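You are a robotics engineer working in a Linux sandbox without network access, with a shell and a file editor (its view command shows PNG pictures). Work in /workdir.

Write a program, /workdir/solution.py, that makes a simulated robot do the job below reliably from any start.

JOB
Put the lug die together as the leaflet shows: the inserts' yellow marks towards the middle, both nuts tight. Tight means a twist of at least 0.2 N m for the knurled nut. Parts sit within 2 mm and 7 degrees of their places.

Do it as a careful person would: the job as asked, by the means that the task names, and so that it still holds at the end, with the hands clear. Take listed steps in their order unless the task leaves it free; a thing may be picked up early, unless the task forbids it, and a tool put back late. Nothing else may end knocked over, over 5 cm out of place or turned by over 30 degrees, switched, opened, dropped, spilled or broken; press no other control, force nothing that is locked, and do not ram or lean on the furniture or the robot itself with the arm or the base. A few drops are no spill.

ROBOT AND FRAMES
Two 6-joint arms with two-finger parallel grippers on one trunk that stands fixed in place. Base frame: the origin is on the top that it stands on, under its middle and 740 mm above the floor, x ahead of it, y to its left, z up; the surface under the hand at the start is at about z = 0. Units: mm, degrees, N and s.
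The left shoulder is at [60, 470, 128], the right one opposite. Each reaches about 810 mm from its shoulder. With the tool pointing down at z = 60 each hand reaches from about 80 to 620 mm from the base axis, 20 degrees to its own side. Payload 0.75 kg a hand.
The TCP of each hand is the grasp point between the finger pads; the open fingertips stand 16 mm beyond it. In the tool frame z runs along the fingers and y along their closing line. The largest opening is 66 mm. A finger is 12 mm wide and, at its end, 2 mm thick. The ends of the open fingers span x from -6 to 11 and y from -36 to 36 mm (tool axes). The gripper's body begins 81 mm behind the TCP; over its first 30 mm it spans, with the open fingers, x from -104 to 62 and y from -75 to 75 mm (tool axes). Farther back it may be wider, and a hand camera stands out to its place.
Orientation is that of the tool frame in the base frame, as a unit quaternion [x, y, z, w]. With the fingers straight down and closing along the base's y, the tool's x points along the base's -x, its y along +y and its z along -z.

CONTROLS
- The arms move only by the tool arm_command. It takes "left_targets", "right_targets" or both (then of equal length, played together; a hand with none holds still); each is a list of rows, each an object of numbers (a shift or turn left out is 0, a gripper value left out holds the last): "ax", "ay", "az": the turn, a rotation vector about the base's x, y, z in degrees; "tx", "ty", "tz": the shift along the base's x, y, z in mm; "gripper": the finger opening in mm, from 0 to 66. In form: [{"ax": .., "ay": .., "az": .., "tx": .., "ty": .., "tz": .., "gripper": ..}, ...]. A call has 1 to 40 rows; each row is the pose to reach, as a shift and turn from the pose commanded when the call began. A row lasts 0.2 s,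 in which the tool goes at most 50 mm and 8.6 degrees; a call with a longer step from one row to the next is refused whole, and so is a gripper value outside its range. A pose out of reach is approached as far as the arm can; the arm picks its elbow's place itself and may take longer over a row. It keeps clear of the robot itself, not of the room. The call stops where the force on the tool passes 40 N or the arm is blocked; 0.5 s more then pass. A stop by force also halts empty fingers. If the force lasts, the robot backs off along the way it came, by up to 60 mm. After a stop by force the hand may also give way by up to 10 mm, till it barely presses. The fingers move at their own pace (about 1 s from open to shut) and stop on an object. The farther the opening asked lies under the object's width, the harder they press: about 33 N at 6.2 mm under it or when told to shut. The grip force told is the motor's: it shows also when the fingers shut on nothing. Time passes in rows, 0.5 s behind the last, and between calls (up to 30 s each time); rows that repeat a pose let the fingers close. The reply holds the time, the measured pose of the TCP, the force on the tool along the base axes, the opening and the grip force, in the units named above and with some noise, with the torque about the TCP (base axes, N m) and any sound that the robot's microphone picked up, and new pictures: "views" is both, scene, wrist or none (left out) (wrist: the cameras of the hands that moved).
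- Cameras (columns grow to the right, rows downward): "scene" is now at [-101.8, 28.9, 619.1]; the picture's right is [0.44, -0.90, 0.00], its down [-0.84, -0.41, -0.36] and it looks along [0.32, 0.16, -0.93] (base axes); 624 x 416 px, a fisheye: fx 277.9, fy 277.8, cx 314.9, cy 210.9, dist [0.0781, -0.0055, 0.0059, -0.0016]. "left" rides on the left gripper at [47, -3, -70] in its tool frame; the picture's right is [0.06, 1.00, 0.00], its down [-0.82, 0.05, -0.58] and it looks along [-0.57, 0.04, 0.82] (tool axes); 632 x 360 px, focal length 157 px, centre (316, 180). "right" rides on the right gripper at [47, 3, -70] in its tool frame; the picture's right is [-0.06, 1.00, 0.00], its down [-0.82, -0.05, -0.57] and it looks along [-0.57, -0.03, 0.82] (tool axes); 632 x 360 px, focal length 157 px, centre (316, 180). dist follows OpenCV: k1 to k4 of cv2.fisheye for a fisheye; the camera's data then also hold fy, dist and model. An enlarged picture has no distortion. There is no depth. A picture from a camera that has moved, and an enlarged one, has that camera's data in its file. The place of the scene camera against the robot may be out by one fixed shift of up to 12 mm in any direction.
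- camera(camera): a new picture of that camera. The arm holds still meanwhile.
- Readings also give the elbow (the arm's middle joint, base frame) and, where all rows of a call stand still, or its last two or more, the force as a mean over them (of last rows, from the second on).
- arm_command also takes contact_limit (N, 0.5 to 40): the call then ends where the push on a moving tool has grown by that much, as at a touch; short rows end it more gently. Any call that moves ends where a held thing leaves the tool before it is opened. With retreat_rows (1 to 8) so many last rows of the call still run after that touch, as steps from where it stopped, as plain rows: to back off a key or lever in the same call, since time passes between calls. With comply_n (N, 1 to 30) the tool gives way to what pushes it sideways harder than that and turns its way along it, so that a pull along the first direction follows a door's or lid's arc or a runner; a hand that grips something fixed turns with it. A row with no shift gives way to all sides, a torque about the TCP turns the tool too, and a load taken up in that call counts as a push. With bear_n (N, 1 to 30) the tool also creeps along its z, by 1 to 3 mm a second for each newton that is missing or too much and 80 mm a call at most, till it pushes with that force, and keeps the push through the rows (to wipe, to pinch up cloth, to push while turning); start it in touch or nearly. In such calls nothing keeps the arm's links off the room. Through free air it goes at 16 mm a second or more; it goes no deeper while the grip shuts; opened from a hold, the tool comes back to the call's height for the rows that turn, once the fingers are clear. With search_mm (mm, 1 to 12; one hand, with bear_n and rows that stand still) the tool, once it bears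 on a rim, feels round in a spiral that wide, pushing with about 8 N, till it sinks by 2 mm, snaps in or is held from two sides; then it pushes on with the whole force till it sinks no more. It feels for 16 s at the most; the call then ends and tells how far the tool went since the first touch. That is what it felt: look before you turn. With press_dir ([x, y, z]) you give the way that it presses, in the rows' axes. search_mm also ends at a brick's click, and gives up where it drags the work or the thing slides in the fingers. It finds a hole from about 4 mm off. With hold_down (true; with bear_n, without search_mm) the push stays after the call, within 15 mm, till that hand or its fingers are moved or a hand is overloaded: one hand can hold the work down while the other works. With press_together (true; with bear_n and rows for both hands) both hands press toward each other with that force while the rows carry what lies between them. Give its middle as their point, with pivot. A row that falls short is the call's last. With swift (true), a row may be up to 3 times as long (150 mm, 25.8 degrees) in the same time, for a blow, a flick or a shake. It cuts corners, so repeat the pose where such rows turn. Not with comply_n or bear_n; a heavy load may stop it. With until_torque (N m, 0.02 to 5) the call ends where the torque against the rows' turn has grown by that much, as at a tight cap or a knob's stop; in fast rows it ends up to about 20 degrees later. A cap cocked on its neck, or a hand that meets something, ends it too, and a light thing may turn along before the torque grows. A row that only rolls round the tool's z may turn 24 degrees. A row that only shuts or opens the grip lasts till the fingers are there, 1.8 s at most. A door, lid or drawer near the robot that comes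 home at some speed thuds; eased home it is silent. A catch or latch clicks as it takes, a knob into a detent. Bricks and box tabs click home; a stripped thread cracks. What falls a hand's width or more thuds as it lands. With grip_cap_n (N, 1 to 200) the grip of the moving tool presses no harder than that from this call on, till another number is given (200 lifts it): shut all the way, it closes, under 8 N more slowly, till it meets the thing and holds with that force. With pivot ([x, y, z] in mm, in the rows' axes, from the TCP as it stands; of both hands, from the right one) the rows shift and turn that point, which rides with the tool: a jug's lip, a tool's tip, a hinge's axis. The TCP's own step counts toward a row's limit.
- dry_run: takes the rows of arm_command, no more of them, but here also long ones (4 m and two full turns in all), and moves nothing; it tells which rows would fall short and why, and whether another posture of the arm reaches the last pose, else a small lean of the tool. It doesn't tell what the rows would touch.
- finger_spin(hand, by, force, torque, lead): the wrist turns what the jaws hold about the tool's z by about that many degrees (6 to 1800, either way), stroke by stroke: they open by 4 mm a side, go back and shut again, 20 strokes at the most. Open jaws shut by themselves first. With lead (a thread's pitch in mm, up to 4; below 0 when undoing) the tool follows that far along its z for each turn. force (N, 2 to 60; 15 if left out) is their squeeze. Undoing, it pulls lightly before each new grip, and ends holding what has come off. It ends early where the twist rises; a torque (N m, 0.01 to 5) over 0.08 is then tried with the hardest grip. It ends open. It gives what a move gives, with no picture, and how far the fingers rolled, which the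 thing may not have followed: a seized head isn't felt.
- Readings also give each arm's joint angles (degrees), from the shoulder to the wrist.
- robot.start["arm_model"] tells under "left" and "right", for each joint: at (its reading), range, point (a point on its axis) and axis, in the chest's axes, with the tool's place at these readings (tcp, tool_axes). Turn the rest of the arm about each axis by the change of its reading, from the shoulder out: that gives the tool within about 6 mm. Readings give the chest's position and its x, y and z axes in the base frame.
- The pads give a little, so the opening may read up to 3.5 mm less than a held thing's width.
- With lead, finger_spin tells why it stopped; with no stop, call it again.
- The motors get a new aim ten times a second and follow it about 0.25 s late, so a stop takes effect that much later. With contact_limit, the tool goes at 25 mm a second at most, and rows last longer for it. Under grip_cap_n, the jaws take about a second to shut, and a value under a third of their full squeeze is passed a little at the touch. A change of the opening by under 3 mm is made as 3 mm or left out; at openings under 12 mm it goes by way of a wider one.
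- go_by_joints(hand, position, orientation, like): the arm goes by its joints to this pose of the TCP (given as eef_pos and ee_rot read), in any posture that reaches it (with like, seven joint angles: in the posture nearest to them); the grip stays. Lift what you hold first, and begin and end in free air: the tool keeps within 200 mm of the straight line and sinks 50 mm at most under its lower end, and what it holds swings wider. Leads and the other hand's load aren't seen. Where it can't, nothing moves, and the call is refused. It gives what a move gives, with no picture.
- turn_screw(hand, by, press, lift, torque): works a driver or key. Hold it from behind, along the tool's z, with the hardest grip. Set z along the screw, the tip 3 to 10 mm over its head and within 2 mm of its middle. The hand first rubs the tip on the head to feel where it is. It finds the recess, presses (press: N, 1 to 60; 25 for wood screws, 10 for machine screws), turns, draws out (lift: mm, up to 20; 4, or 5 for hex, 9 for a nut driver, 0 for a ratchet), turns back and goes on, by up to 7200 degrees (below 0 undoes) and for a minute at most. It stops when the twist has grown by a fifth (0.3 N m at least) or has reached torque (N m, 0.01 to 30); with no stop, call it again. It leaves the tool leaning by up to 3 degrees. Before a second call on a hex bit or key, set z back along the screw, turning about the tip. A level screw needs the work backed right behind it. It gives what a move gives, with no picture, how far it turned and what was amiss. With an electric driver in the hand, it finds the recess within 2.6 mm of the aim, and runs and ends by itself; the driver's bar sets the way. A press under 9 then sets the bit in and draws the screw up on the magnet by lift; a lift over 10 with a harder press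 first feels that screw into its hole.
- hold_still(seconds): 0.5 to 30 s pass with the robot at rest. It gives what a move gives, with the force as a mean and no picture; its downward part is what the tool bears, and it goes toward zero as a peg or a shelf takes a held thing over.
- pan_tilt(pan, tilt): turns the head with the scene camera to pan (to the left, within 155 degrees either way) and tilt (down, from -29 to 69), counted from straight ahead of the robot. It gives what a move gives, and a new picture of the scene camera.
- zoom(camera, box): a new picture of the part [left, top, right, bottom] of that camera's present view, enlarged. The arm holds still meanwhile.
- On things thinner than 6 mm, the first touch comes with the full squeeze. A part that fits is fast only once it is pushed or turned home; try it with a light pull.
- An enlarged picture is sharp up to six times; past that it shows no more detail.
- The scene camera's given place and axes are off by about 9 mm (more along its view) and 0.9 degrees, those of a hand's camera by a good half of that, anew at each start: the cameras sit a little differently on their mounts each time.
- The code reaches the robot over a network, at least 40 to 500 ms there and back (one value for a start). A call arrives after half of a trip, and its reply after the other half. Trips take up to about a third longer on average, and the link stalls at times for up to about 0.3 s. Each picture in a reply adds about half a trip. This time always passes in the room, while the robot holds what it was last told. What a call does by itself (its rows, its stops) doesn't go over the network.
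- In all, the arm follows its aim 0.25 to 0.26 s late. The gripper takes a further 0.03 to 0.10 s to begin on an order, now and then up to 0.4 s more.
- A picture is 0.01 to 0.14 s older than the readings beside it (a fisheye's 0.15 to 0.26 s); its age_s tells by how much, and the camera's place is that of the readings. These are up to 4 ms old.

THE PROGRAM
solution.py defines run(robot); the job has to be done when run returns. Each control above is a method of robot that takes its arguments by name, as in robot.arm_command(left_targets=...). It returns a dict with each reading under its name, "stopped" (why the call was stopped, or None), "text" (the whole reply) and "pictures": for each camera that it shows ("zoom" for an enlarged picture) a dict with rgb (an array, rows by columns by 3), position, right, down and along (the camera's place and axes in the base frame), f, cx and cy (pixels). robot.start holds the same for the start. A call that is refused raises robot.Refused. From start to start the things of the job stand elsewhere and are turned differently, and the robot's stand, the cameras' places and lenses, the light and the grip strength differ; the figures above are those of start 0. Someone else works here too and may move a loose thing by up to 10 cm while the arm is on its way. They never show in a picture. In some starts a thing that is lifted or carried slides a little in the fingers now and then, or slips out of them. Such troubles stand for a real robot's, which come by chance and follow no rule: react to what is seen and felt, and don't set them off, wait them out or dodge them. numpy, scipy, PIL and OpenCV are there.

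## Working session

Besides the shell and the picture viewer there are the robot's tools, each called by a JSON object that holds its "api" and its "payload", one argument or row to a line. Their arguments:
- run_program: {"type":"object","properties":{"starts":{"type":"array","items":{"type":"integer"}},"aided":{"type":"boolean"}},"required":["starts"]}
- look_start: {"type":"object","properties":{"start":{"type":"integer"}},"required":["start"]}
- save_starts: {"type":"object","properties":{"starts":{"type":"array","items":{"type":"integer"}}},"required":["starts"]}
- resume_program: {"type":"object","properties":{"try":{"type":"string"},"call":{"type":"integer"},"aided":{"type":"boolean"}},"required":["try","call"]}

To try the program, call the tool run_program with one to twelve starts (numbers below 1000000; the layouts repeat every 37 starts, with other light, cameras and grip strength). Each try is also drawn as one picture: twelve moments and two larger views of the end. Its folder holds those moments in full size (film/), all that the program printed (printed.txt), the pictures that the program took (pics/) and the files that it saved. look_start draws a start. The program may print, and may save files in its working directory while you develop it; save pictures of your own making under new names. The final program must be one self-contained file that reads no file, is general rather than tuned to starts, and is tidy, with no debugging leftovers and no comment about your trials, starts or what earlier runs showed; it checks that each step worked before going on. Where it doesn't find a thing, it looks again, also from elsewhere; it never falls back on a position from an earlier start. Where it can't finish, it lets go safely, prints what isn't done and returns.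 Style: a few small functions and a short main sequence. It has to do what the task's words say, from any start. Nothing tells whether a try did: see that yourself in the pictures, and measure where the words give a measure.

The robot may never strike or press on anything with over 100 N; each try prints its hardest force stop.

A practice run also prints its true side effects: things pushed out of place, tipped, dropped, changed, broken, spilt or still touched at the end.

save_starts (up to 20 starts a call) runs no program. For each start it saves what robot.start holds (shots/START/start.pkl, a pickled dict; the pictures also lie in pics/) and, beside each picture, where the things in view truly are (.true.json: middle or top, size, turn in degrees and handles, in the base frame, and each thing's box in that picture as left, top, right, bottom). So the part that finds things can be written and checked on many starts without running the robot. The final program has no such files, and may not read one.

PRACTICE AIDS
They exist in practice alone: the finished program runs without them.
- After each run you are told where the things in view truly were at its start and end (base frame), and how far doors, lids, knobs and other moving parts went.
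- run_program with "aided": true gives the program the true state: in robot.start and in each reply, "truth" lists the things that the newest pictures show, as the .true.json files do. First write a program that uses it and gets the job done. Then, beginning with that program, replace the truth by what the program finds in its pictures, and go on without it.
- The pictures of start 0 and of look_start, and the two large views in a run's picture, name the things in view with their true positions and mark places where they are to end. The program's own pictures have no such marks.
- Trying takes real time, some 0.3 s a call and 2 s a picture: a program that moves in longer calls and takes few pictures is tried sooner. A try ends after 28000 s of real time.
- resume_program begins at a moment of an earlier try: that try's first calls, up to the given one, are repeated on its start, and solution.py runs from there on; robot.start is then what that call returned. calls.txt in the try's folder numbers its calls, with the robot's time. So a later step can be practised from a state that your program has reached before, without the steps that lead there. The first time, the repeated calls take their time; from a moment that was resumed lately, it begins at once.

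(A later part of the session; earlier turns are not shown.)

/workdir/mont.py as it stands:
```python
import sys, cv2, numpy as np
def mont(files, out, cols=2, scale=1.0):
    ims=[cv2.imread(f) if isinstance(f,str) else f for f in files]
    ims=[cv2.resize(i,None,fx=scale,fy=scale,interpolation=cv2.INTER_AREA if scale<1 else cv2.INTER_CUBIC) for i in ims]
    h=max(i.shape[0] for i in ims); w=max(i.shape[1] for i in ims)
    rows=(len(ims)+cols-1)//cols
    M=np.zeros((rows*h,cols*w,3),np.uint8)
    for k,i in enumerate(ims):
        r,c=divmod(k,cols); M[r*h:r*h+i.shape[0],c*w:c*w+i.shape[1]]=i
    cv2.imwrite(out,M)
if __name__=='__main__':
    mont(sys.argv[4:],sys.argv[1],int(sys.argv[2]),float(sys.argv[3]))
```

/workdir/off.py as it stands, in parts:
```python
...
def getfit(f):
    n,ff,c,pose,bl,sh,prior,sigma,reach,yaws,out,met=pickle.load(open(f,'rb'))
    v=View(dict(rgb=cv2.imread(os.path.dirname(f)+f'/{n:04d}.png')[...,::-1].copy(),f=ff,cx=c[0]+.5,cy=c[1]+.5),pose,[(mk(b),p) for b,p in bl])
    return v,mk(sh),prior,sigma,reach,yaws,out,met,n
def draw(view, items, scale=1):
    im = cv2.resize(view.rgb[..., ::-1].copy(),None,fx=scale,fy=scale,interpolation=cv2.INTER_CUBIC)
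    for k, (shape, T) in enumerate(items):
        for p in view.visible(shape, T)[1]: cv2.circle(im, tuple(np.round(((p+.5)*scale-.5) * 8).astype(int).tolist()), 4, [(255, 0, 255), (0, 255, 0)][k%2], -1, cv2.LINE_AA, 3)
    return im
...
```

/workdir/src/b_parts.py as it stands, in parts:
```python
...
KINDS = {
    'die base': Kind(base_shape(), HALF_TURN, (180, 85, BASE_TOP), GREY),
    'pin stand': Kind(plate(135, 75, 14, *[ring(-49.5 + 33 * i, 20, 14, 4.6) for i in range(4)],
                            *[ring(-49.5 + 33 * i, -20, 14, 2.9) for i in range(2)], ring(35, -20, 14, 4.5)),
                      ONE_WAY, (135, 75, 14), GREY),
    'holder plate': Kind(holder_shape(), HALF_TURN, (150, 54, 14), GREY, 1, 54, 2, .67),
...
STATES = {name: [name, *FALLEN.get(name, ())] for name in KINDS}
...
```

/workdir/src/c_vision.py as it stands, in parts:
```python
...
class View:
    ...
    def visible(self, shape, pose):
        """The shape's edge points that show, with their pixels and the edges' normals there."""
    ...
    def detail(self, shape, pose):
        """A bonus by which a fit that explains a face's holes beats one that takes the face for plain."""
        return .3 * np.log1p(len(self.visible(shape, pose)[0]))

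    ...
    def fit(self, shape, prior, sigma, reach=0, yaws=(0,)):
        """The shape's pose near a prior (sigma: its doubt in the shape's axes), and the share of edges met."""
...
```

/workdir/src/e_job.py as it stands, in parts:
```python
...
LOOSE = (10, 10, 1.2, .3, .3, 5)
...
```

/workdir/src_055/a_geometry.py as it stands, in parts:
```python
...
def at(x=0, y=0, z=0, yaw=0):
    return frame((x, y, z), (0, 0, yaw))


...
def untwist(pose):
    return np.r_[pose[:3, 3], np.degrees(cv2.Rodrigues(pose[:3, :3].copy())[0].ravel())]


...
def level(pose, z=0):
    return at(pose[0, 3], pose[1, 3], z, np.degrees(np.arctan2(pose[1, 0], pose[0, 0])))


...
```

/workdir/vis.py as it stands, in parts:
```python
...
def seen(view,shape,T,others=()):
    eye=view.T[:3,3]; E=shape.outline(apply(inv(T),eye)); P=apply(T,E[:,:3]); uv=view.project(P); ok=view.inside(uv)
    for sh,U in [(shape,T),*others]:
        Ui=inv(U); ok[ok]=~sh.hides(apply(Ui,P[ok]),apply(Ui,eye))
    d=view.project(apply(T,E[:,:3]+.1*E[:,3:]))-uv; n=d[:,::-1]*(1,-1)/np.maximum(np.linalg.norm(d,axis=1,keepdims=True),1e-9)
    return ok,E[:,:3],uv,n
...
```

{"api": "run_program", "payload": {
  "starts": [0,1,2,3,5,6],
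  "aided": true
}}

```text
start 0: the program ran to its end; ended at 1124 s after 571 calls; force stops 0; side effects: none; picture: runs/056_start0/film.png
truly, at the start (base frame, mm): die base middle [222.0, -64.0, 43.0], turned 106.0 degrees; spacer rail middle [396.0, 303.0, 17.0], turned 27.0 degrees; spacer rail middle [105.0, 20.0, 17.0], turned -118.0 degrees; ejector plate middle [270.0, 154.0, 5.0], turned 155.0 degrees; ejector pin middle [257.0, -207.0, 32.0], turned -92.0 degrees; ejector pin middle [256.0, -240.0, 32.0], turned -92.0 degrees; return spring middle [100.0, -193.0, 12.0], turned -45.0 degrees; return spring middle [316.0, -187.0, 12.0], turned 5.0 degrees; holder plate middle [402.0, -91.0, 7.0], turned 112.0 degrees; runner block middle [26.0, 202.0, 8.0], turned 173.0 degrees; cavity insert middle [211.0, 307.0, 8.0], turned -34.0 degrees; cavity insert middle [290.0, 274.0, 8.0], turned -6.0 degrees; sprue cone middle [65.0, -290.0, 15.0], turned -135.0 degrees; washer middle [366.0, -280.0, 15.0], turned -105.0 degrees; washer middle [353.0, -328.0, 15.0], turned -105.0 degrees; knurled nut middle [404.0, 178.0, 11.0], turned 163.0 degrees
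truly, at the end (base frame, mm): die base middle [222.0, -64.0, 43.0], turned 106.0 degrees; spacer rail middle [396.0, 303.0, 17.0], turned 27.0 degrees; spacer rail middle [105.0, 20.0, 17.0], turned -118.0 degrees; ejector plate middle [270.0, 154.0, 5.0], turned 155.0 degrees; ejector pin middle [257.0, -207.0, 32.0], turned -92.0 degrees; ejector pin middle [256.0, -240.0, 32.0], turned -92.0 degrees; ejector pin middle [255.0, -273.0, 32.0], turned -92.0 degrees; ejector pin middle [254.0, -306.0, 32.0], turned -92.0 degrees; return spring middle [316.0, -187.0, 12.0], turned 5.0 degrees; holder plate middle [402.0, -91.0, 7.0], turned 112.0 degrees; runner block middle [85.0, -30.0, 8.0], turned 150.0 degrees; cavity insert middle [211.0, 307.0, 8.0], turned -34.0 degrees; cavity insert middle [129.0, -48.0, 8.0], turned 120.0 degrees; washer middle [366.0, -280.0, 15.0], turned -105.0 degrees; washer middle [353.0, -328.0, 15.0], turned -105.0 degrees; knurled nut middle [404.0, 178.0, 11.0], turned 163.0 degrees
Trying again: the fingers do not get round the insert on its side

start 1: the program ran to its end; ended at 1129 s after 674 calls; force stops 0; side effects: none; picture: runs/056_start1/film.png
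truly, at the start (base frame, mm): die base middle [283.0, 34.0, 43.0], turned -87.0 degrees; spacer rail middle [352.0, 225.0, 17.0], turned -77.0 degrees; spacer rail middle [151.0, 138.0, 17.0], turned -108.0 degrees; ejector plate middle [188.0, 332.0, 5.0], turned 22.0 degrees; return spring middle [33.0, -272.0, 12.0], turned 67.0 degrees; return spring middle [342.0, -160.0, 12.0], turned -45.0 degrees; holder plate middle [406.0, -55.0, 7.0], turned -91.0 degrees; runner block middle [419.0, 76.0, 8.0], turned 26.0 degrees; cavity insert middle [255.0, 200.0, 8.0], turned -170.0 degrees; cavity insert middle [434.0, 371.0, 8.0], turned 106.0 degrees; sprue cone middle [344.0, -225.0, 15.0], turned 145.0 degrees; washer middle [238.0, -256.0, 15.0], turned -90.0 degrees; washer middle [238.0, -306.0, 15.0], turned -90.0 degrees; knurled nut middle [223.0, -169.0, 11.0], turned -108.0 degrees; knurled nut middle [362.0, -384.0, 11.0], turned -75.0 degrees; washer rest middle [238.0, -281.0, 8.0], turned -90.0 degrees
truly, at the end (base frame, mm): die base middle [283.0, 34.0, 43.0], turned -87.0 degrees; spacer rail middle [352.0, 225.0, 17.0], turned -77.0 degrees; spacer rail middle [151.0, 138.0, 17.0], turned -108.0 degrees; ejector plate middle [188.0, 332.0, 5.0], turned 22.0 degrees; return spring middle [33.0, -272.0, 12.0], turned 67.0 degrees; return spring middle [342.0, -160.0, 12.0], turned -45.0 degrees; holder plate middle [406.0, -55.0, 7.0], turned -91.0 degrees; runner block middle [85.0, -3.0, 8.0], turned 0.0 degrees; cavity insert middle [255.0, 200.0, 8.0], turned -170.0 degrees; cavity insert middle [132.0, -1.0, 8.0], turned 0.0 degrees; sprue cone middle [344.0, -225.0, 15.0], turned 145.0 degrees; washer middle [238.0, -256.0, 15.0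], turned -90.0 degrees; washer middle [238.0, -306.0, 15.0], turned -90.0 degrees; knurled nut middle [223.0, -169.0, 11.0], turned -108.0 degrees; knurled nut middle [362.0, -384.0, 11.0], turned -75.0 degrees; washer rest middle [238.0, -281.0, 8.0], turned -90.0 degrees
Trying again: 'NoneType' object is not subscriptable
Trying again: 'NoneType' object is not subscriptable
Trying again: 'NoneType' object has no attribute 'side'
Trying again: 'NoneType' object has no attribute 'side'
Trying again: 'NoneType' object has no attribute 'side'
Trying again: 'NoneType' object has no attribute 'side'

start 2: the program ran to its end; ended at 586 s after 391 calls; force stops 0; side effects: none; picture: runs/056_start2/film.png
truly, at the start (base frame, mm): die base middle [229.0, -40.0, 43.0], turned -90.0 degrees; spacer rail middle [415.0, 134.0, 17.0], turned -75.0 degrees; spacer rail middle [321.0, 309.0, 17.0], turned 141.0 degrees; ejector plate middle [284.0, 183.0, 5.0], turned -169.0 degrees; ejector pin middle [254.0, -185.0, 32.0], turned -100.0 degrees; ejector pin middle [249.0, -218.0, 32.0], turned -100.0 degrees; ejector pin middle [243.0, -250.0, 32.0], turned -100.0 degrees; ejector pin middle [238.0, -283.0, 32.0], turned -100.0 degrees; return spring middle [143.0, -271.0, 12.0], turned -121.0 degrees; return spring middle [448.0, -335.0, 12.0], turned -31.0 degrees; holder plate middle [332.0, 18.0, 7.0], turned 88.0 degrees; runner block middle [423.0, 214.0, 8.0], turned 134.0 degrees; cavity insert middle [118.0, 12.0, 8.0], turned 89.0 degrees; cavity insert middle [406.0, 288.0, 8.0], turned -83.0 degrees; sprue cone middle [425.0, -287.0, 15.0], turned -53.0 degrees; washer middle [327.0, -189.0, 15.0], turned -95.0 degrees
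truly, at the end (base frame, mm): die base middle [229.0, -40.0, 43.0], turned -90.0 degrees; spacer rail middle [415.0, 134.0, 17.0], turned -75.0 degrees; spacer rail middle [321.0, 309.0, 17.0], turned 141.0 degrees; ejector plate middle [284.0, 183.0, 5.0], turned -169.0 degrees; ejector pin middle [254.0, -185.0, 32.0], turned -100.0 degrees; ejector pin middle [249.0, -218.0, 32.0], turned -100.0 degrees; ejector pin middle [243.0, -250.0, 32.0], turned -100.0 degrees; ejector pin middle [238.0, -283.0, 32.0], turned -100.0 degrees; holder plate middle [332.0, 18.0, 7.0], turned 88.0 degrees; runner block middle [100.0, -35.0, 8.0], turned 59.0 degrees; cavity insert middle [118.0, 12.0, 8.0], turned 89.0 degrees; cavity insert middle [71.0, 61.0, 8.0], turned 29.0 degrees; sprue cone middle [425.0, -287.0, 15.0], turned -53.0 degrees; washer middle [327.0, -189.0, 15.0], turned -95.0 degrees; washer middle [322.0, -239.0, 15.0], turned -95.0 degrees; knurled nut middle [306.0, -351.0, 11.0], turned 26.0 degrees
Trying again: 'NoneType' object has no attribute 'side'
Trying again: 'NoneType' object has no attribute 'side'
Trying again: 'NoneType' object has no attribute 'side'
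Trying again: the right arm was stopped: stopped in row 6 (right hand): the held thing left the tool; the commanded pose is now the measured one

start 3: the program ran to its end; ended at 828 s after 529 calls; force stops 0; side effects: none; picture: runs/056_start3/film.png
truly, at the start (base frame, mm): die base middle [135.0, 37.0, 43.0], turned -87.0 degrees; spacer rail middle [296.0, 142.0, 17.0], turned -127.0 degrees; spacer rail middle [110.0, -140.0, 17.0], turned -29.0 degrees; ejector plate middle [25.0, 280.0, 5.0], turned -108.0 degrees; ejector pin middle [165.0, -213.0, 32.0], turned -96.0 degrees; ejector pin middle [161.0, -245.0, 32.0], turned -96.0 degrees; ejector pin middle [158.0, -278.0, 32.0], turned -96.0 degrees; ejector pin middle [154.0, -311.0, 32.0], turned -96.0 degrees; return spring middle [326.0, -95.0, 12.0], turned 0.0 degrees; return spring middle [35.0, -250.0, 12.0], turned 177.0 degrees; holder plate middle [254.0, 12.0, 7.0], turned -99.0 degrees; runner block middle [212.0, 178.0, 8.0], turned -27.0 degrees; cavity insert middle [333.0, 250.0, 8.0], turned 63.0 degrees; cavity insert middle [121.0, 191.0, 8.0], turned -149.0 degrees; sprue cone middle [232.0, -96.0, 15.0], turned 171.0 degrees; washer middle [234.0, -187.0, 15.0], turned -92.0 degrees
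truly, at the end (base frame, mm): die base middle [135.0, 37.0, 43.0], turned -87.0 degrees; spacer rail middle [296.0, 142.0, 17.0], turned -127.0 degrees; spacer rail middle [110.0, -140.0, 17.0], turned -29.0 degrees; ejector plate middle [25.0, 280.0, 5.0], turned -108.0 degrees; return spring middle [326.0, -95.0, 12.0], turned 0.0 degrees; return spring middle [35.0, -250.0, 12.0], turned 177.0 degrees; holder plate middle [254.0, 12.0, 7.0], turned -99.0 degrees; runner block middle [70.0, -59.0, 8.0], turned 1.0 degrees; cavity insert middle [333.0, 250.0, 8.0], turned 63.0 degrees; cavity insert middle [324.0, 3.0, 8.0], turned 1.0 degrees; sprue cone middle [232.0, -96.0, 15.0], turned 171.0 degrees; washer middle [234.0, -187.0, 15.0], turned -92.0 degrees; washer middle [232.0, -237.0, 15.0], turned -92.0 degrees; knurled nut middle [317.0, -335.0, 11.0], turned 11.0 degrees; knurled nut middle [324.0, -218.0, 11.0], turned 116.0 degrees; door plate middle [316.0, -696.0, 15.0], turned -90.0 degrees
Trying again: 'NoneType' object has no attribute 'side'
Trying again: 'NoneType' object has no attribute 'side'
Trying again: 'NoneType' object has no attribute 'side'
Trying again: min() iterable argument is empty
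Trying again: min() iterable argument is empty
Trying again: min() iterable argument is empty
Trying again: 'NoneType' object has no attribute 'side'
Trying again: 'NoneType' object has no attribute 'side'
Trying again: 'NoneType' object has no attribute 'side'

start 5: the program ran to its end; ended at 1039 s after 670 calls; force stops 0; side effects: none; picture: runs/056_start5/film.png
truly, at the start (base frame, mm): die base middle [188.0, -11.0, 43.0], turned 87.0 degrees; spacer rail middle [315.0, 131.0, 17.0], turned -2.0 degrees; spacer rail middle [265.0, 315.0, 17.0], turned -98.0 degrees; ejector plate middle [352.0, 245.0, 5.0], turned 10.0 degrees; return spring middle [330.0, 59.0, 12.0], turned -166.0 degrees; return spring middle [391.0, -218.0, 12.0], turned -44.0 degrees; holder plate middle [404.0, 13.0, 7.0], turned -104.0 degrees; runner block middle [177.0, 196.0, 8.0], turned 10.0 degrees; cavity insert middle [410.0, 404.0, 8.0], turned -63.0 degrees; cavity insert middle [432.0, 170.0, 8.0], turned -19.0 degrees; sprue cone middle [304.0, -139.0, 15.0], turned 117.0 degrees; washer middle [260.0, -240.0, 15.0], turned -113.0 degrees; washer middle [240.0, -286.0, 15.0], turned -113.0 degrees; knurled nut middle [355.0, -107.0, 11.0], turned -89.0 degrees; knurled nut middle [317.0, -378.0, 11.0], turned 86.0 degrees; washer rest middle [250.0, -263.0, 8.0], turned -113.0 degrees
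truly, at the end (base frame, mm): die base middle [188.0, -11.0, 43.0], turned 87.0 degrees; spacer rail middle [315.0, 131.0, 17.0], turned -2.0 degrees; spacer rail middle [265.0, 315.0, 17.0], turned -98.0 degrees; ejector plate middle [352.0, 245.0, 5.0], turned 10.0 degrees; return spring middle [330.0, 59.0, 12.0], turned -166.0 degrees; return spring middle [391.0, -218.0, 12.0], turned -44.0 degrees; holder plate middle [404.0, 13.0, 7.0], turned -104.0 degrees; runner block middle [86.0, -1.0, 8.0], turned 180.0 degrees; cavity insert middle [410.0, 404.0, 8.0], turned -63.0 degrees; cavity insert middle [265.0, -1.0, 8.0], turned 0.0 degrees; sprue cone middle [304.0, -139.0, 15.0], turned 117.0 degrees; washer middle [260.0, -240.0, 15.0], turned -113.0 degrees; washer middle [240.0, -286.0, 15.0], turned -113.0 degrees; knurled nut middle [355.0, -107.0, 11.0], turned -89.0 degrees; knurled nut middle [317.0, -378.0, 11.0], turned 86.0 degrees; washer rest middle [250.0, -263.0, 8.0], turned -113.0 degrees
Trying again: 'NoneType' object has no attribute 'side'
Trying again: 'NoneType' object has no attribute 'side'
Trying again: 'NoneType' object has no attribute 'side'

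start 6: the program ran to its end; ended at 934 s after 533 calls; force stops 0; side effects: none; picture: runs/056_start6/film.png
truly, at the start (base frame, mm): die base middle [231.0, -34.0, 43.0], turned -108.0 degrees; spacer rail middle [239.0, 386.0, 17.0], turned 132.0 degrees; spacer rail middle [196.0, 198.0, 17.0], turned 152.0 degrees; ejector plate middle [341.0, 171.0, 5.0], turned -79.0 degrees; ejector pin middle [275.0, -216.0, 32.0], turned -107.0 degrees; ejector pin middle [265.0, -248.0, 32.0], turned -107.0 degrees; ejector pin middle [255.0, -280.0, 32.0], turned -107.0 degrees; ejector pin middle [246.0, -311.0, 32.0], turned -107.0 degrees; return spring middle [314.0, -397.0, 12.0], turned 122.0 degrees; return spring middle [149.0, -164.0, 12.0], turned 140.0 degrees; holder plate middle [432.0, -12.0, 7.0], turned -84.0 degrees; runner block middle [242.0, 273.0, 8.0], turned 123.0 degrees; cavity insert middle [434.0, 149.0, 8.0], turned 44.0 degrees; cavity insert middle [405.0, 327.0, 8.0], turned 61.0 degrees; core pin middle [236.0, -205.0, 17.0], turned -107.0 degrees; core pin middle [227.0, -236.0, 17.0], turned -107.0 degrees
truly, at the end (base frame, mm): die base middle [231.0, -34.0, 43.0], turned -108.0 degrees; spacer rail middle [239.0, 386.0, 17.0], turned 132.0 degrees; spacer rail middle [196.0, 198.0, 17.0], turned 152.0 degrees; ejector plate middle [341.0, 171.0, 5.0], turned -79.0 degrees; ejector pin middle [275.0, -216.0, 32.0], turned -107.0 degrees; ejector pin middle [265.0, -248.0, 32.0], turned -107.0 degrees; ejector pin middle [255.0, -280.0, 32.0], turned -107.0 degrees; ejector pin middle [246.0, -311.0, 32.0], turned -107.0 degrees; return spring middle [314.0, -397.0, 12.0], turned 122.0 degrees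; holder plate middle [432.0, -12.0, 7.0], turned -84.0 degrees; runner block middle [83.0, -1.0, 8.0], turned -179.0 degrees; cavity insert middle [434.0, 149.0, 8.0], turned 44.0 degrees; cavity insert middle [130.0, 1.0, 8.0], turned 1.0 degrees; core pin middle [236.0, -205.0, 17.0], turned -107.0 degrees; core pin middle [227.0, -236.0, 17.0], turned -107.0 degrees; sprue cone middle [460.0, -118.0, 15.0], turned -156.0 degrees
Trying again: the insert is not where it was
Trying again: the right arm was stopped: stopped in row 9 (right hand): the held thing left the tool; the commanded pose is now the measured one
```

```bash
cd /workdir; for s in 0 1 2 3 5 6; do echo "=== $s"; grep -E "LAID|  now|INSPECT|RESULT|TROUBLE|  put|LOOK AGAIN|SCOUT|believed|READY|left the" runs/056_start$s/dev.txt | sed 's/runner block/runner/g; s/  */ /g; s/\.0,/,/g' | cut -c1-150; done
```

```text
=== 0
[103] INSPECT runner [ 27.2 204.4 -0.5 0. -0.2 -7.1] [([26, 202, 8.0], 173, 0)]
[133] put runner on its side [154.11 176.6 -31.31]
[133] LAID runner on its side
[176] now [('runner on its side', [150, 177, -32.0])] [([151, 176, 10.0], -31, 90)]
[181] INSPECT runner on its side [153.4 176.7 0.1 0.1 0. -30.7] [([151, 176, 10.0], -31, 90)]
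[216] put runner [ 280.06 -0.82 -149.91]
[224] INSPECT runner [ 277.9 0.4 0.3 0.1 0. -148.9] [([278, -1, 8.0], 31, 0)]
[233] READY runner
[254] put runner [ 84.96 -30.6 -30.11]
[254] believed [ 84.96 -30.6 -30.11]
[270] now [('runner', [84, -30, 150.0])] [([85, -30, 8.0], 150, 0)]
[270] RESULT runner True
[275] INSPECT insert [293.1 274.3 0.5 0. 0.1 -5.7] [([211, 307, 8.0], -34, 0), ([290, 274, 8.0], -6, 0)]
[305] put insert on its side [ 198.97 205.61 -164.87]
[305] LAID insert on its side
[347] now [('insert', [210, 306, -34.0]), ('insert on its other side', [195, 205, -165.0])] [([211, 307, 8.0], -34, 0), ([196, 205, 16.0], -171, 90)]
[351] INSPECT insert on its other side [ 195.1 204.2 0. -9.7 -0.3 -165. ] [([211, 307, 8.0], -34, 0), ([196, 205, 16.0], -171, 90)]
[385] put insert [295.95 -3.32 90.07]
[394] INSPECT insert upside down [294. -1.6 0.1 0. -0. 90.3] [([211, 307, 8.0], -34, 0), ([294, -3, 8.0], -90, 180)]
[401] INSPECT insert upside down [295.8 -3.3 0.3 0. 0. 90.5] [([211, 307, 8.0], -34, 0), ([294, -3, 8.0], -90, 180)]
[430] put insert on its side [159.85 59.38 60.39]
[435] INSPECT insert on its side [154.7 54.7 0. -0.7 10.8 60.1] [([211, 307, 8.0], -34, 0), ([158, 58, 16.0], 55, 90)]
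[489] INSPECT insert on its side [159.8 57.8 0.4 -0.2 -0. 61.1] [([211, 307, 8.0], -34, 0), ([158, 58, 16.0], 55, 90)]
[520] put insert [205.07 75.3 150.14]
[524] INSPECT insert [204.6 75.8 -0.1 -0. 0.1 150.9] [([211, 307, 8.0], -34, 0), ([203, 75, 8.0], 151, 0)]
[533] READY insert
[555] put insert [130.31 -46.93 120.15]
[555] believed [130.31 -46.93 120.15]
[571] now [('insert', [210, 306, -34.0]), ('insert', [128, -47, 120.0])] [([211, 307, 8.0], -34, 0), ([129, -48, 8.0], 120, 0)]
[571] RESULT insert True
=== 1
[105] INSPECT runner [418.5 74.1 0.6 -0. -0.4 26.7] [([419, 76, 8.0], 26, 0)]
[132] put runner on its side [292.33 252.56 52.1 ]
[132] LAID runner on its side
[174] now [('runner on its side', [289, 252, 52.0])] [([289, 252, 10.0], -128, 90)]
[178] INSPECT runner on its side [ 291.7 252.4 1.1 0.2 0. -127.2] [([289, 252, 10.0], -128, 90)]
[226] INSPECT runner on its side [ 291.7 252.2 1. 0.2 0.1 -127.4] [([289, 252, 10.0], -128, 90)]
[314] INSPECT runner on its side [292. 252.7 1.9 0.1 0. 52.5] [([289, 252, 10.0], -128, 90)]
[343] put runner [146.87 0.89 -60.02]
[348] INSPECT runner [146.6 -1.5 -0.7 0.1 -0.1 -59.7] [([148, -3, 8.0], -60, 0)]
[358] READY runner
[378] put runner [84.89 -0.45 -0.14]
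[378] believed [84.89 -0.45 -0.14]
[394] now [('runner', [85, -3, 0.0])] [([85, -3, 8.0], 0, 0)]
[394] RESULT runner True
[399] INSPECT insert [438. 369.2 1.5 0. -0.1 105.3] [([255, 200, 8.0], -170, 0), ([434, 371, 8.0], 106, 0)]
[425] put insert on its side [218.59 150.38 76.44]
[425] LAID insert on its side
[467] now [('insert', [255, 200, -170.0]), ('insert on its side', [216, 147, 77.0])] [([255, 200, 8.0], -170, 0), ([216, 147, 16.0], 72, 90)]
[589] INSPECT insert on its side [217.2 147.4 0.8 0.1 -0.1 77.5] [([255, 200, 8.0], -170, 0), ([216, 147, 16.0], 72, 90)]
[619] put insert [174.82 0.27 29.86]
[627] INSPECT insert [175.2 -0.5 0.5 -0.1 0.1 30.3] [([255, 200, 8.0], -170, 0), ([176, -1, 8.0], 30, 0)]
[637] READY insert
[658] put insert [130.76 0.06 0.03]
[658] believed [130.76 0.06 0.03]
[674] now [('insert', [131, -1, -0.0]), ('insert', [255, 200, -170.0])] [([255, 200, 8.0], -170, 0), ([132, -1, 8.0], 0, 0)]
[674] RESULT insert True
=== 2
[145] INSPECT runner [426.1 213.8 3.1 -0.1 0. 135. ] [([423, 214, 8.0], 134, 0)]
[155] READY runner
[174] put runner [ 100.69 -30.67 -119.85]
[174] believed [ 100.69 -30.67 -119.85]
[191] now [('runner', [100, -34, 60.0])] [([100, -35, 8.0], 59, 0)]
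[191] RESULT runner True
[196] INSPECT insert [411.8 288.5 1.4 0. -0.2 -81.9] [([118, 12, 8.0], 89, 0), ([406, 288, 8.0], -83, 0)]
[224] put insert on its other side [238.58 237.53 169.49]
[224] LAID insert on its other side
[266] now [('insert', [118, 12, 88.0]), ('insert on its other side', [233, 237, 170.0])] [([118, 12, 8.0], 89, 0), ([235, 236, 16.0], 171, 90)]
[271] INSPECT insert on its other side [238.7 238.3 1.2 0.7 -0.9 170.6] [([118, 12, 8.0], 89, 0), ([235, 236, 16.0], 171, 90)]
[302] put insert [69.37 59.84 30.17]
[309] INSPECT insert [67. 56. -1.6 -0.1 0.2 30.3] [([118, 12, 8.0], 89, 0), ([67, 57, 8.0], 30, 0)]
[323] !! arm_command stopped in row 6 (right hand): the held thing left the tool; the commanded pose is now the measured one []
[346] INSPECT insert [67.2 53.3 -1.5 -0.1 0.1 30.7] [([118, 12, 8.0], 89, 0), ([67, 54, 8.0], 30, 0)]
[356] READY insert
[375] put insert [70.52 60.4 29.77]
[375] believed [70.52 60.4 29.77]
[391] now [('insert', [70, 61, 29.0]), ('insert', [118, 13, 89.0])] [([118, 12, 8.0], 89, 0), ([71, 61, 8.0], 29, 0)]
[391] RESULT insert True
=== 3
[190] INSPECT runner [213.7 175.7 0. -0.2 0.1 152.4] [([212, 178, 8.0], -27, 0)]
[200] READY runner
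[222] put runner [ 70.01 -60.16 -0.05]
[222] believed [ 70.01 -60.16 -0.05]
[238] now [('runner', [69, -59, -0.0])] [([70, -59, 8.0], 1, 0)]
[238] RESULT runner True
[242] INSPECT insert [ 123.7 190. -1.5 0.3 0.2 -149.3] [([333, 250, 8.0], 63, 0), ([121, 191, 8.0], -149, 0)]
[274] put insert on its side [ 232.42 136.28 -100.13]
[274] LAID insert on its side
[316] now [('insert', [335, 245, 62.0]), ('insert on its side', [232, 135, -100.0])] [([333, 250, 8.0], 63, 0), ([230, 138, 16.0], -105, 90)]
[437] INSPECT insert on its side [232.7 135.6 -0.2 0. 0.1 -99.2] [([333, 250, 8.0], 63, 0), ([230, 138, 16.0], -105, 90)]
[473] put insert [355.85 -2.24 -0.54]
[481] INSPECT insert [356.1 -2.6 0.9 -0. 0. -0.8] [([333, 250, 8.0], 63, 0), ([355, 1, 8.0], 0, 0)]
[494] READY insert
[513] put insert [325.46 -0.73 -0.04]
[513] believed [325.46 -0.73 -0.04]
[529] now [('insert', [324, -1, -0.0]), ('insert', [335, 245, 62.0])] [([333, 250, 8.0], 63, 0), ([324, 3, 8.0], 1, 0)]
[529] RESULT insert True
=== 5
[103] INSPECT runner [176.1 196.3 0.5 0.1 -0.1 10.6] [([177, 196, 8.0], 10, 0)]
[132] put runner on its side [225.03 212.95 23.33]
[132] LAID runner on its side
[175] now [('runner on its side', [224, 212, 23.0])] [([225, 213, 10.0], -157, 90)]
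[180] INSPECT runner on its side [223.8 212.7 0.5 -0. -0. 22.8] [([225, 213, 10.0], -157, 90)]
[209] put runner upside down [ 155.19 243.47 -149.38]
[209] LAID runner upside down
[251] now [('runner upside down', [155, 243, 30.0])] [([156, 244, 8.0], 30, 180)]
[256] INSPECT runner upside down [154.7 243.5 0.4 0. -0. 29.8] [([156, 244, 8.0], 30, 180)]
[289] put runner on its side [ 85.24 59.72 120.14]
[293] INSPECT runner on its side [ 85.1 61.1 0.1 0. -0. 119.9] [([85, 61, 10.0], -60, 90)]
[329] put runner [ 264.96 -1.42 -149.74]
[337] INSPECT runner [ 264.1 -2.4 -0.2 0. 0.1 -150.3] [([265, -1, 8.0], -150, 0)]
[347] READY runner
[369] put runner [84.97 -0.22 -0.07]
[369] believed [84.97 -0.22 -0.07]
[385] now [('runner', [85, -1, -0.0])] [([86, -1, 8.0], 180, 0)]
[385] RESULT runner True
[389] INSPECT insert [431. 170.3 0.4 -0.1 -0.3 -19.1] [([410, 404, 8.0], -63, 0), ([432, 170, 8.0], -19, 0)]
[420] put insert on its side [ 261.95 245.48 -159.95]
[420] LAID insert on its side
[463] now [('insert', [407, 402, -62.0]), ('insert on its side', [261, 244, -160.0])] [([410, 404, 8.0], -63, 0), ([263, 245, 16.0], -166, 90)]
[585] INSPECT insert on its side [ 261.6 245.9 0.2 -0.6 0.2 -160.4] [([410, 404, 8.0], -63, 0), ([263, 245, 16.0], -166, 90)]
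[620] put insert [295.03 -0.46 -0.2 ]
[627] INSPECT insert [294.7 -1.4 -1.5 -0.1 0.2 -1.1] [([410, 404, 8.0], -63, 0), ([295, -1, 8.0], -1, 0)]
[637] READY insert
[654] put insert [264.97 -0.78 0.03]
[654] believed [264.97 -0.78 0.03]
[670] now [('insert', [407, 402, -62.0]), ('insert', [265, -1, -1.0])] [([410, 404, 8.0], -63, 0), ([265, -1, 8.0], 0, 0)]
[670] RESULT insert True
=== 6
[103] INSPECT runner [249.3 269.7 1.3 0.1 -0.2 121.9] [([242, 273, 8.0], 123, 0)]
[136] put runner on its side [362.41 21.66 38.72]
[136] LAID runner on its side
[179] now [('runner on its side', [360, 22, 39.0])] [([360, 27, 10.0], -140, 90)]
[184] INSPECT runner on its side [362. 21.2 1.5 0. -0. 39.3] [([360, 27, 10.0], -140, 90)]
[214] put runner [ 99.59 -1.86 -119.76]
[218] INSPECT runner [ 98.6 -2.3 -0.3 0.1 0.1 -119.4] [([98, -2, 8.0], -119, 0)]
[227] READY runner
[246] put runner [84.8 -0.74 0.21]
[246] believed [84.8 -0.74 0.21]
[262] now [('runner', [83, -2, 0.0])] [([83, -1, 8.0], -179, 0)]
[262] RESULT runner True
[290] INSPECT insert [329.1 338.5 0.4 0.2 -0.3 63.2] [([434, 149, 8.0], 44, 0), ([321, 344, 8.0], 64, 0)]
[328] put insert on its other side [ 366.12 -121.31 -110.58]
[328] LAID insert on its other side
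[371] now [('insert', [435, 143, 43.0]), ('insert on its side', [364, -123, 69.0])] [([434, 149, 8.0], 44, 0), ([366, -118, 16.0], -109, 90)]
[375] INSPECT insert on its other side [ 365.5 -122.1 -0.5 0. -0.1 -110.3] [([434, 149, 8.0], 44, 0), ([366, -118, 16.0], -109, 90)]
[380] INSPECT insert on its other side [ 364.8 -123.1 -1.1 -0.8 -0.8 -110. ] [([434, 149, 8.0], 44, 0), ([366, -118, 16.0], -109, 90)]
[411] put insert on its other side [130.39 0.45 120.09]
[415] INSPECT insert on its other side [130.7 0.5 -0.2 1.2 -0.3 120.5] [([434, 149, 8.0], 44, 0), ([130, 1, 16.0], 121, 90)]
[447] put insert [ 84.82 -74.48 60.29]
[451] INSPECT insert [ 85.6 -74.4 -0. -0.1 0. 59.9] [([434, 149, 8.0], 44, 0), ([85, -74, 8.0], 61, 0)]
[462] READY insert
[466] !! arm_command stopped in row 9 (right hand): the held thing left the tool; the commanded pose is now the measured one []
[489] INSPECT insert [129.9 0.8 -0.4 -0. 0.1 -0.3] [([434, 149, 8.0], 44, 0), ([129, 2, 8.0], 1, 0)]
[500] READY insert
[517] put insert [130.5 -1.06 -0.02]
[517] believed [130.5 -1.06 -0.02]
[533] now [('insert', [130, -0, -0.0]), ('insert', [435, 143, 43.0])] [([434, 149, 8.0], 44, 0), ([130, 1, 8.0], 1, 0)]
[533] RESULT insert True
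```

```bash
cd /workdir && cat > a23.py <<'E'
from off import *
cv2.setNumThreads(1); ims=[]
for run,n,name in (('056_start0',351,'insert'),('056_start0',435,'insert'),('056_start6',375,'insert'),('056_start1',178,'runner block'),('056_start5',180,'runner block'),('056_start5',256,'runner block')):
    fs=sorted(glob.glob(f'runs/{run}/fits/{n:04d}_*.pkl')); v,sh,prior,*_=getfit(fs[0]); res=[]
    for st,yaw in product(STATES[name],range(-160,181,20)):
        if abs(yaw)*len(KINDS[st].turns)<=180:
            p,m=v.fit(KINDS[st].shape,level(prior)@at(yaw=yaw),LOOSE,15); res.append((m+v.detail(KINDS[st].shape,p),m,len(v.visible(KINDS[st].shape,p)[0]),st,p))
    res.sort(key=lambda r:-r[0]); print(run,n,len(fs)); seen=[]
    for r in res:
        key=(r[3],round(untwist(r[4])[5]/10))
        if key not in seen and len(seen)<4: seen.append(key); print('   %.2f met %.2f n %d'%r[:3],r[3],untwist(r[4]).round(1))
    ims.append(draw(v,[(KINDS[res[0][3]].shape,res[0][4])]))
cv2.imwrite('t.png',np.vstack([np.hstack(ims[i:i+2]) for i in (0,2,4)]))
E
python3 a23.py
```

```text
056_start0 351 7
   2.17 met 0.63 n 167 insert on its other side [209.  208.4  -0.1   0.3  -0.  166.1]
   2.16 met 0.58 n 197 insert on its other side [ 199.2  205.     0.1    0.5    0.1 -165.4]
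   2.15 met 0.72 n 114 insert on its other side [199.1 205.   -0.4   0.    0.   14.8]
   2.13 met 0.71 n 114 insert on its side [ 199.1  205.    -0.3   -0.1    0.1 -165.2]
056_start0 435 16
   2.30 met 0.72 n 197 insert on its side [159.4  58.3  -1.    0.   -0.2  60.5]
   2.16 met 0.58 n 197 insert on its other side [ 159.4   58.2   -0.5    0.4    0.1 -119.7]
   2.09 met 0.67 n 114 insert on its other side [159.4  58.2  -1.1  -0.1   0.   60.9]
   2.08 met 0.65 n 114 insert on its side [ 159.4   58.2   -1.1   -0.    -0.1 -119.2]
056_start6 375 26
   2.14 met 0.72 n 114 insert on its other side [ 365.5 -122.1   -0.5    0.    -0.1 -110.3]
   2.13 met 0.70 n 114 insert on its side [ 365.5 -122.1   -0.5   -0.1   -0.    69.7]
   2.04 met 0.46 n 197 insert on its other side [ 365.5 -122.3    0.4   -0.     0.    69.6]
   2.01 met 0.42 n 197 insert on its side [ 365.5 -122.3    0.3   -0.    -0.  -110.3]
056_start1 178 3
   2.16 met 0.74 n 111 runner block on its side [ 291.7  252.4    1.1    0.2    0.  -127.2]
   2.12 met 0.85 n 67 runner block on its side [291.5 252.1   1.4   0.   -0.1  52.9]
   1.86 met 0.59 n 67 runner block upside down [293.  254.    0.9  -0.   -0.   52.7]
   1.81 met 0.36 n 123 runner block [292.6 251.3   2.1  -0.    0.   37.7]
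056_start5 180 2
   2.19 met 0.92 n 68 runner block on its side [223.8 212.7   0.5  -0.   -0.   22.8]
   2.17 met 0.76 n 110 runner block on its side [ 223.8  212.7    0.4   -0.    -0.  -157.2]
   1.79 met 0.37 n 112 runner block [225.7 213.5   2.9  -0.    0.1  22.7]
   1.76 met 0.48 n 68 runner block upside down [225.6 213.4  -0.2  -0.    0.   22.8]
056_start5 256 4
   2.18 met 0.91 n 68 runner block upside down [154.7 243.5   0.4   0.   -0.   29.8]
   2.16 met 0.75 n 112 runner block [154.7 243.5   0.6   0.   -0.   29.8]
   1.97 met 0.56 n 110 runner block on its side [ 153.1  242.6   -2.6    0.2    0.1 -150.3]
   1.85 met 0.58 n 68 runner block on its side [155.4 244.3  -0.5  -0.    0.1  29.7]
```

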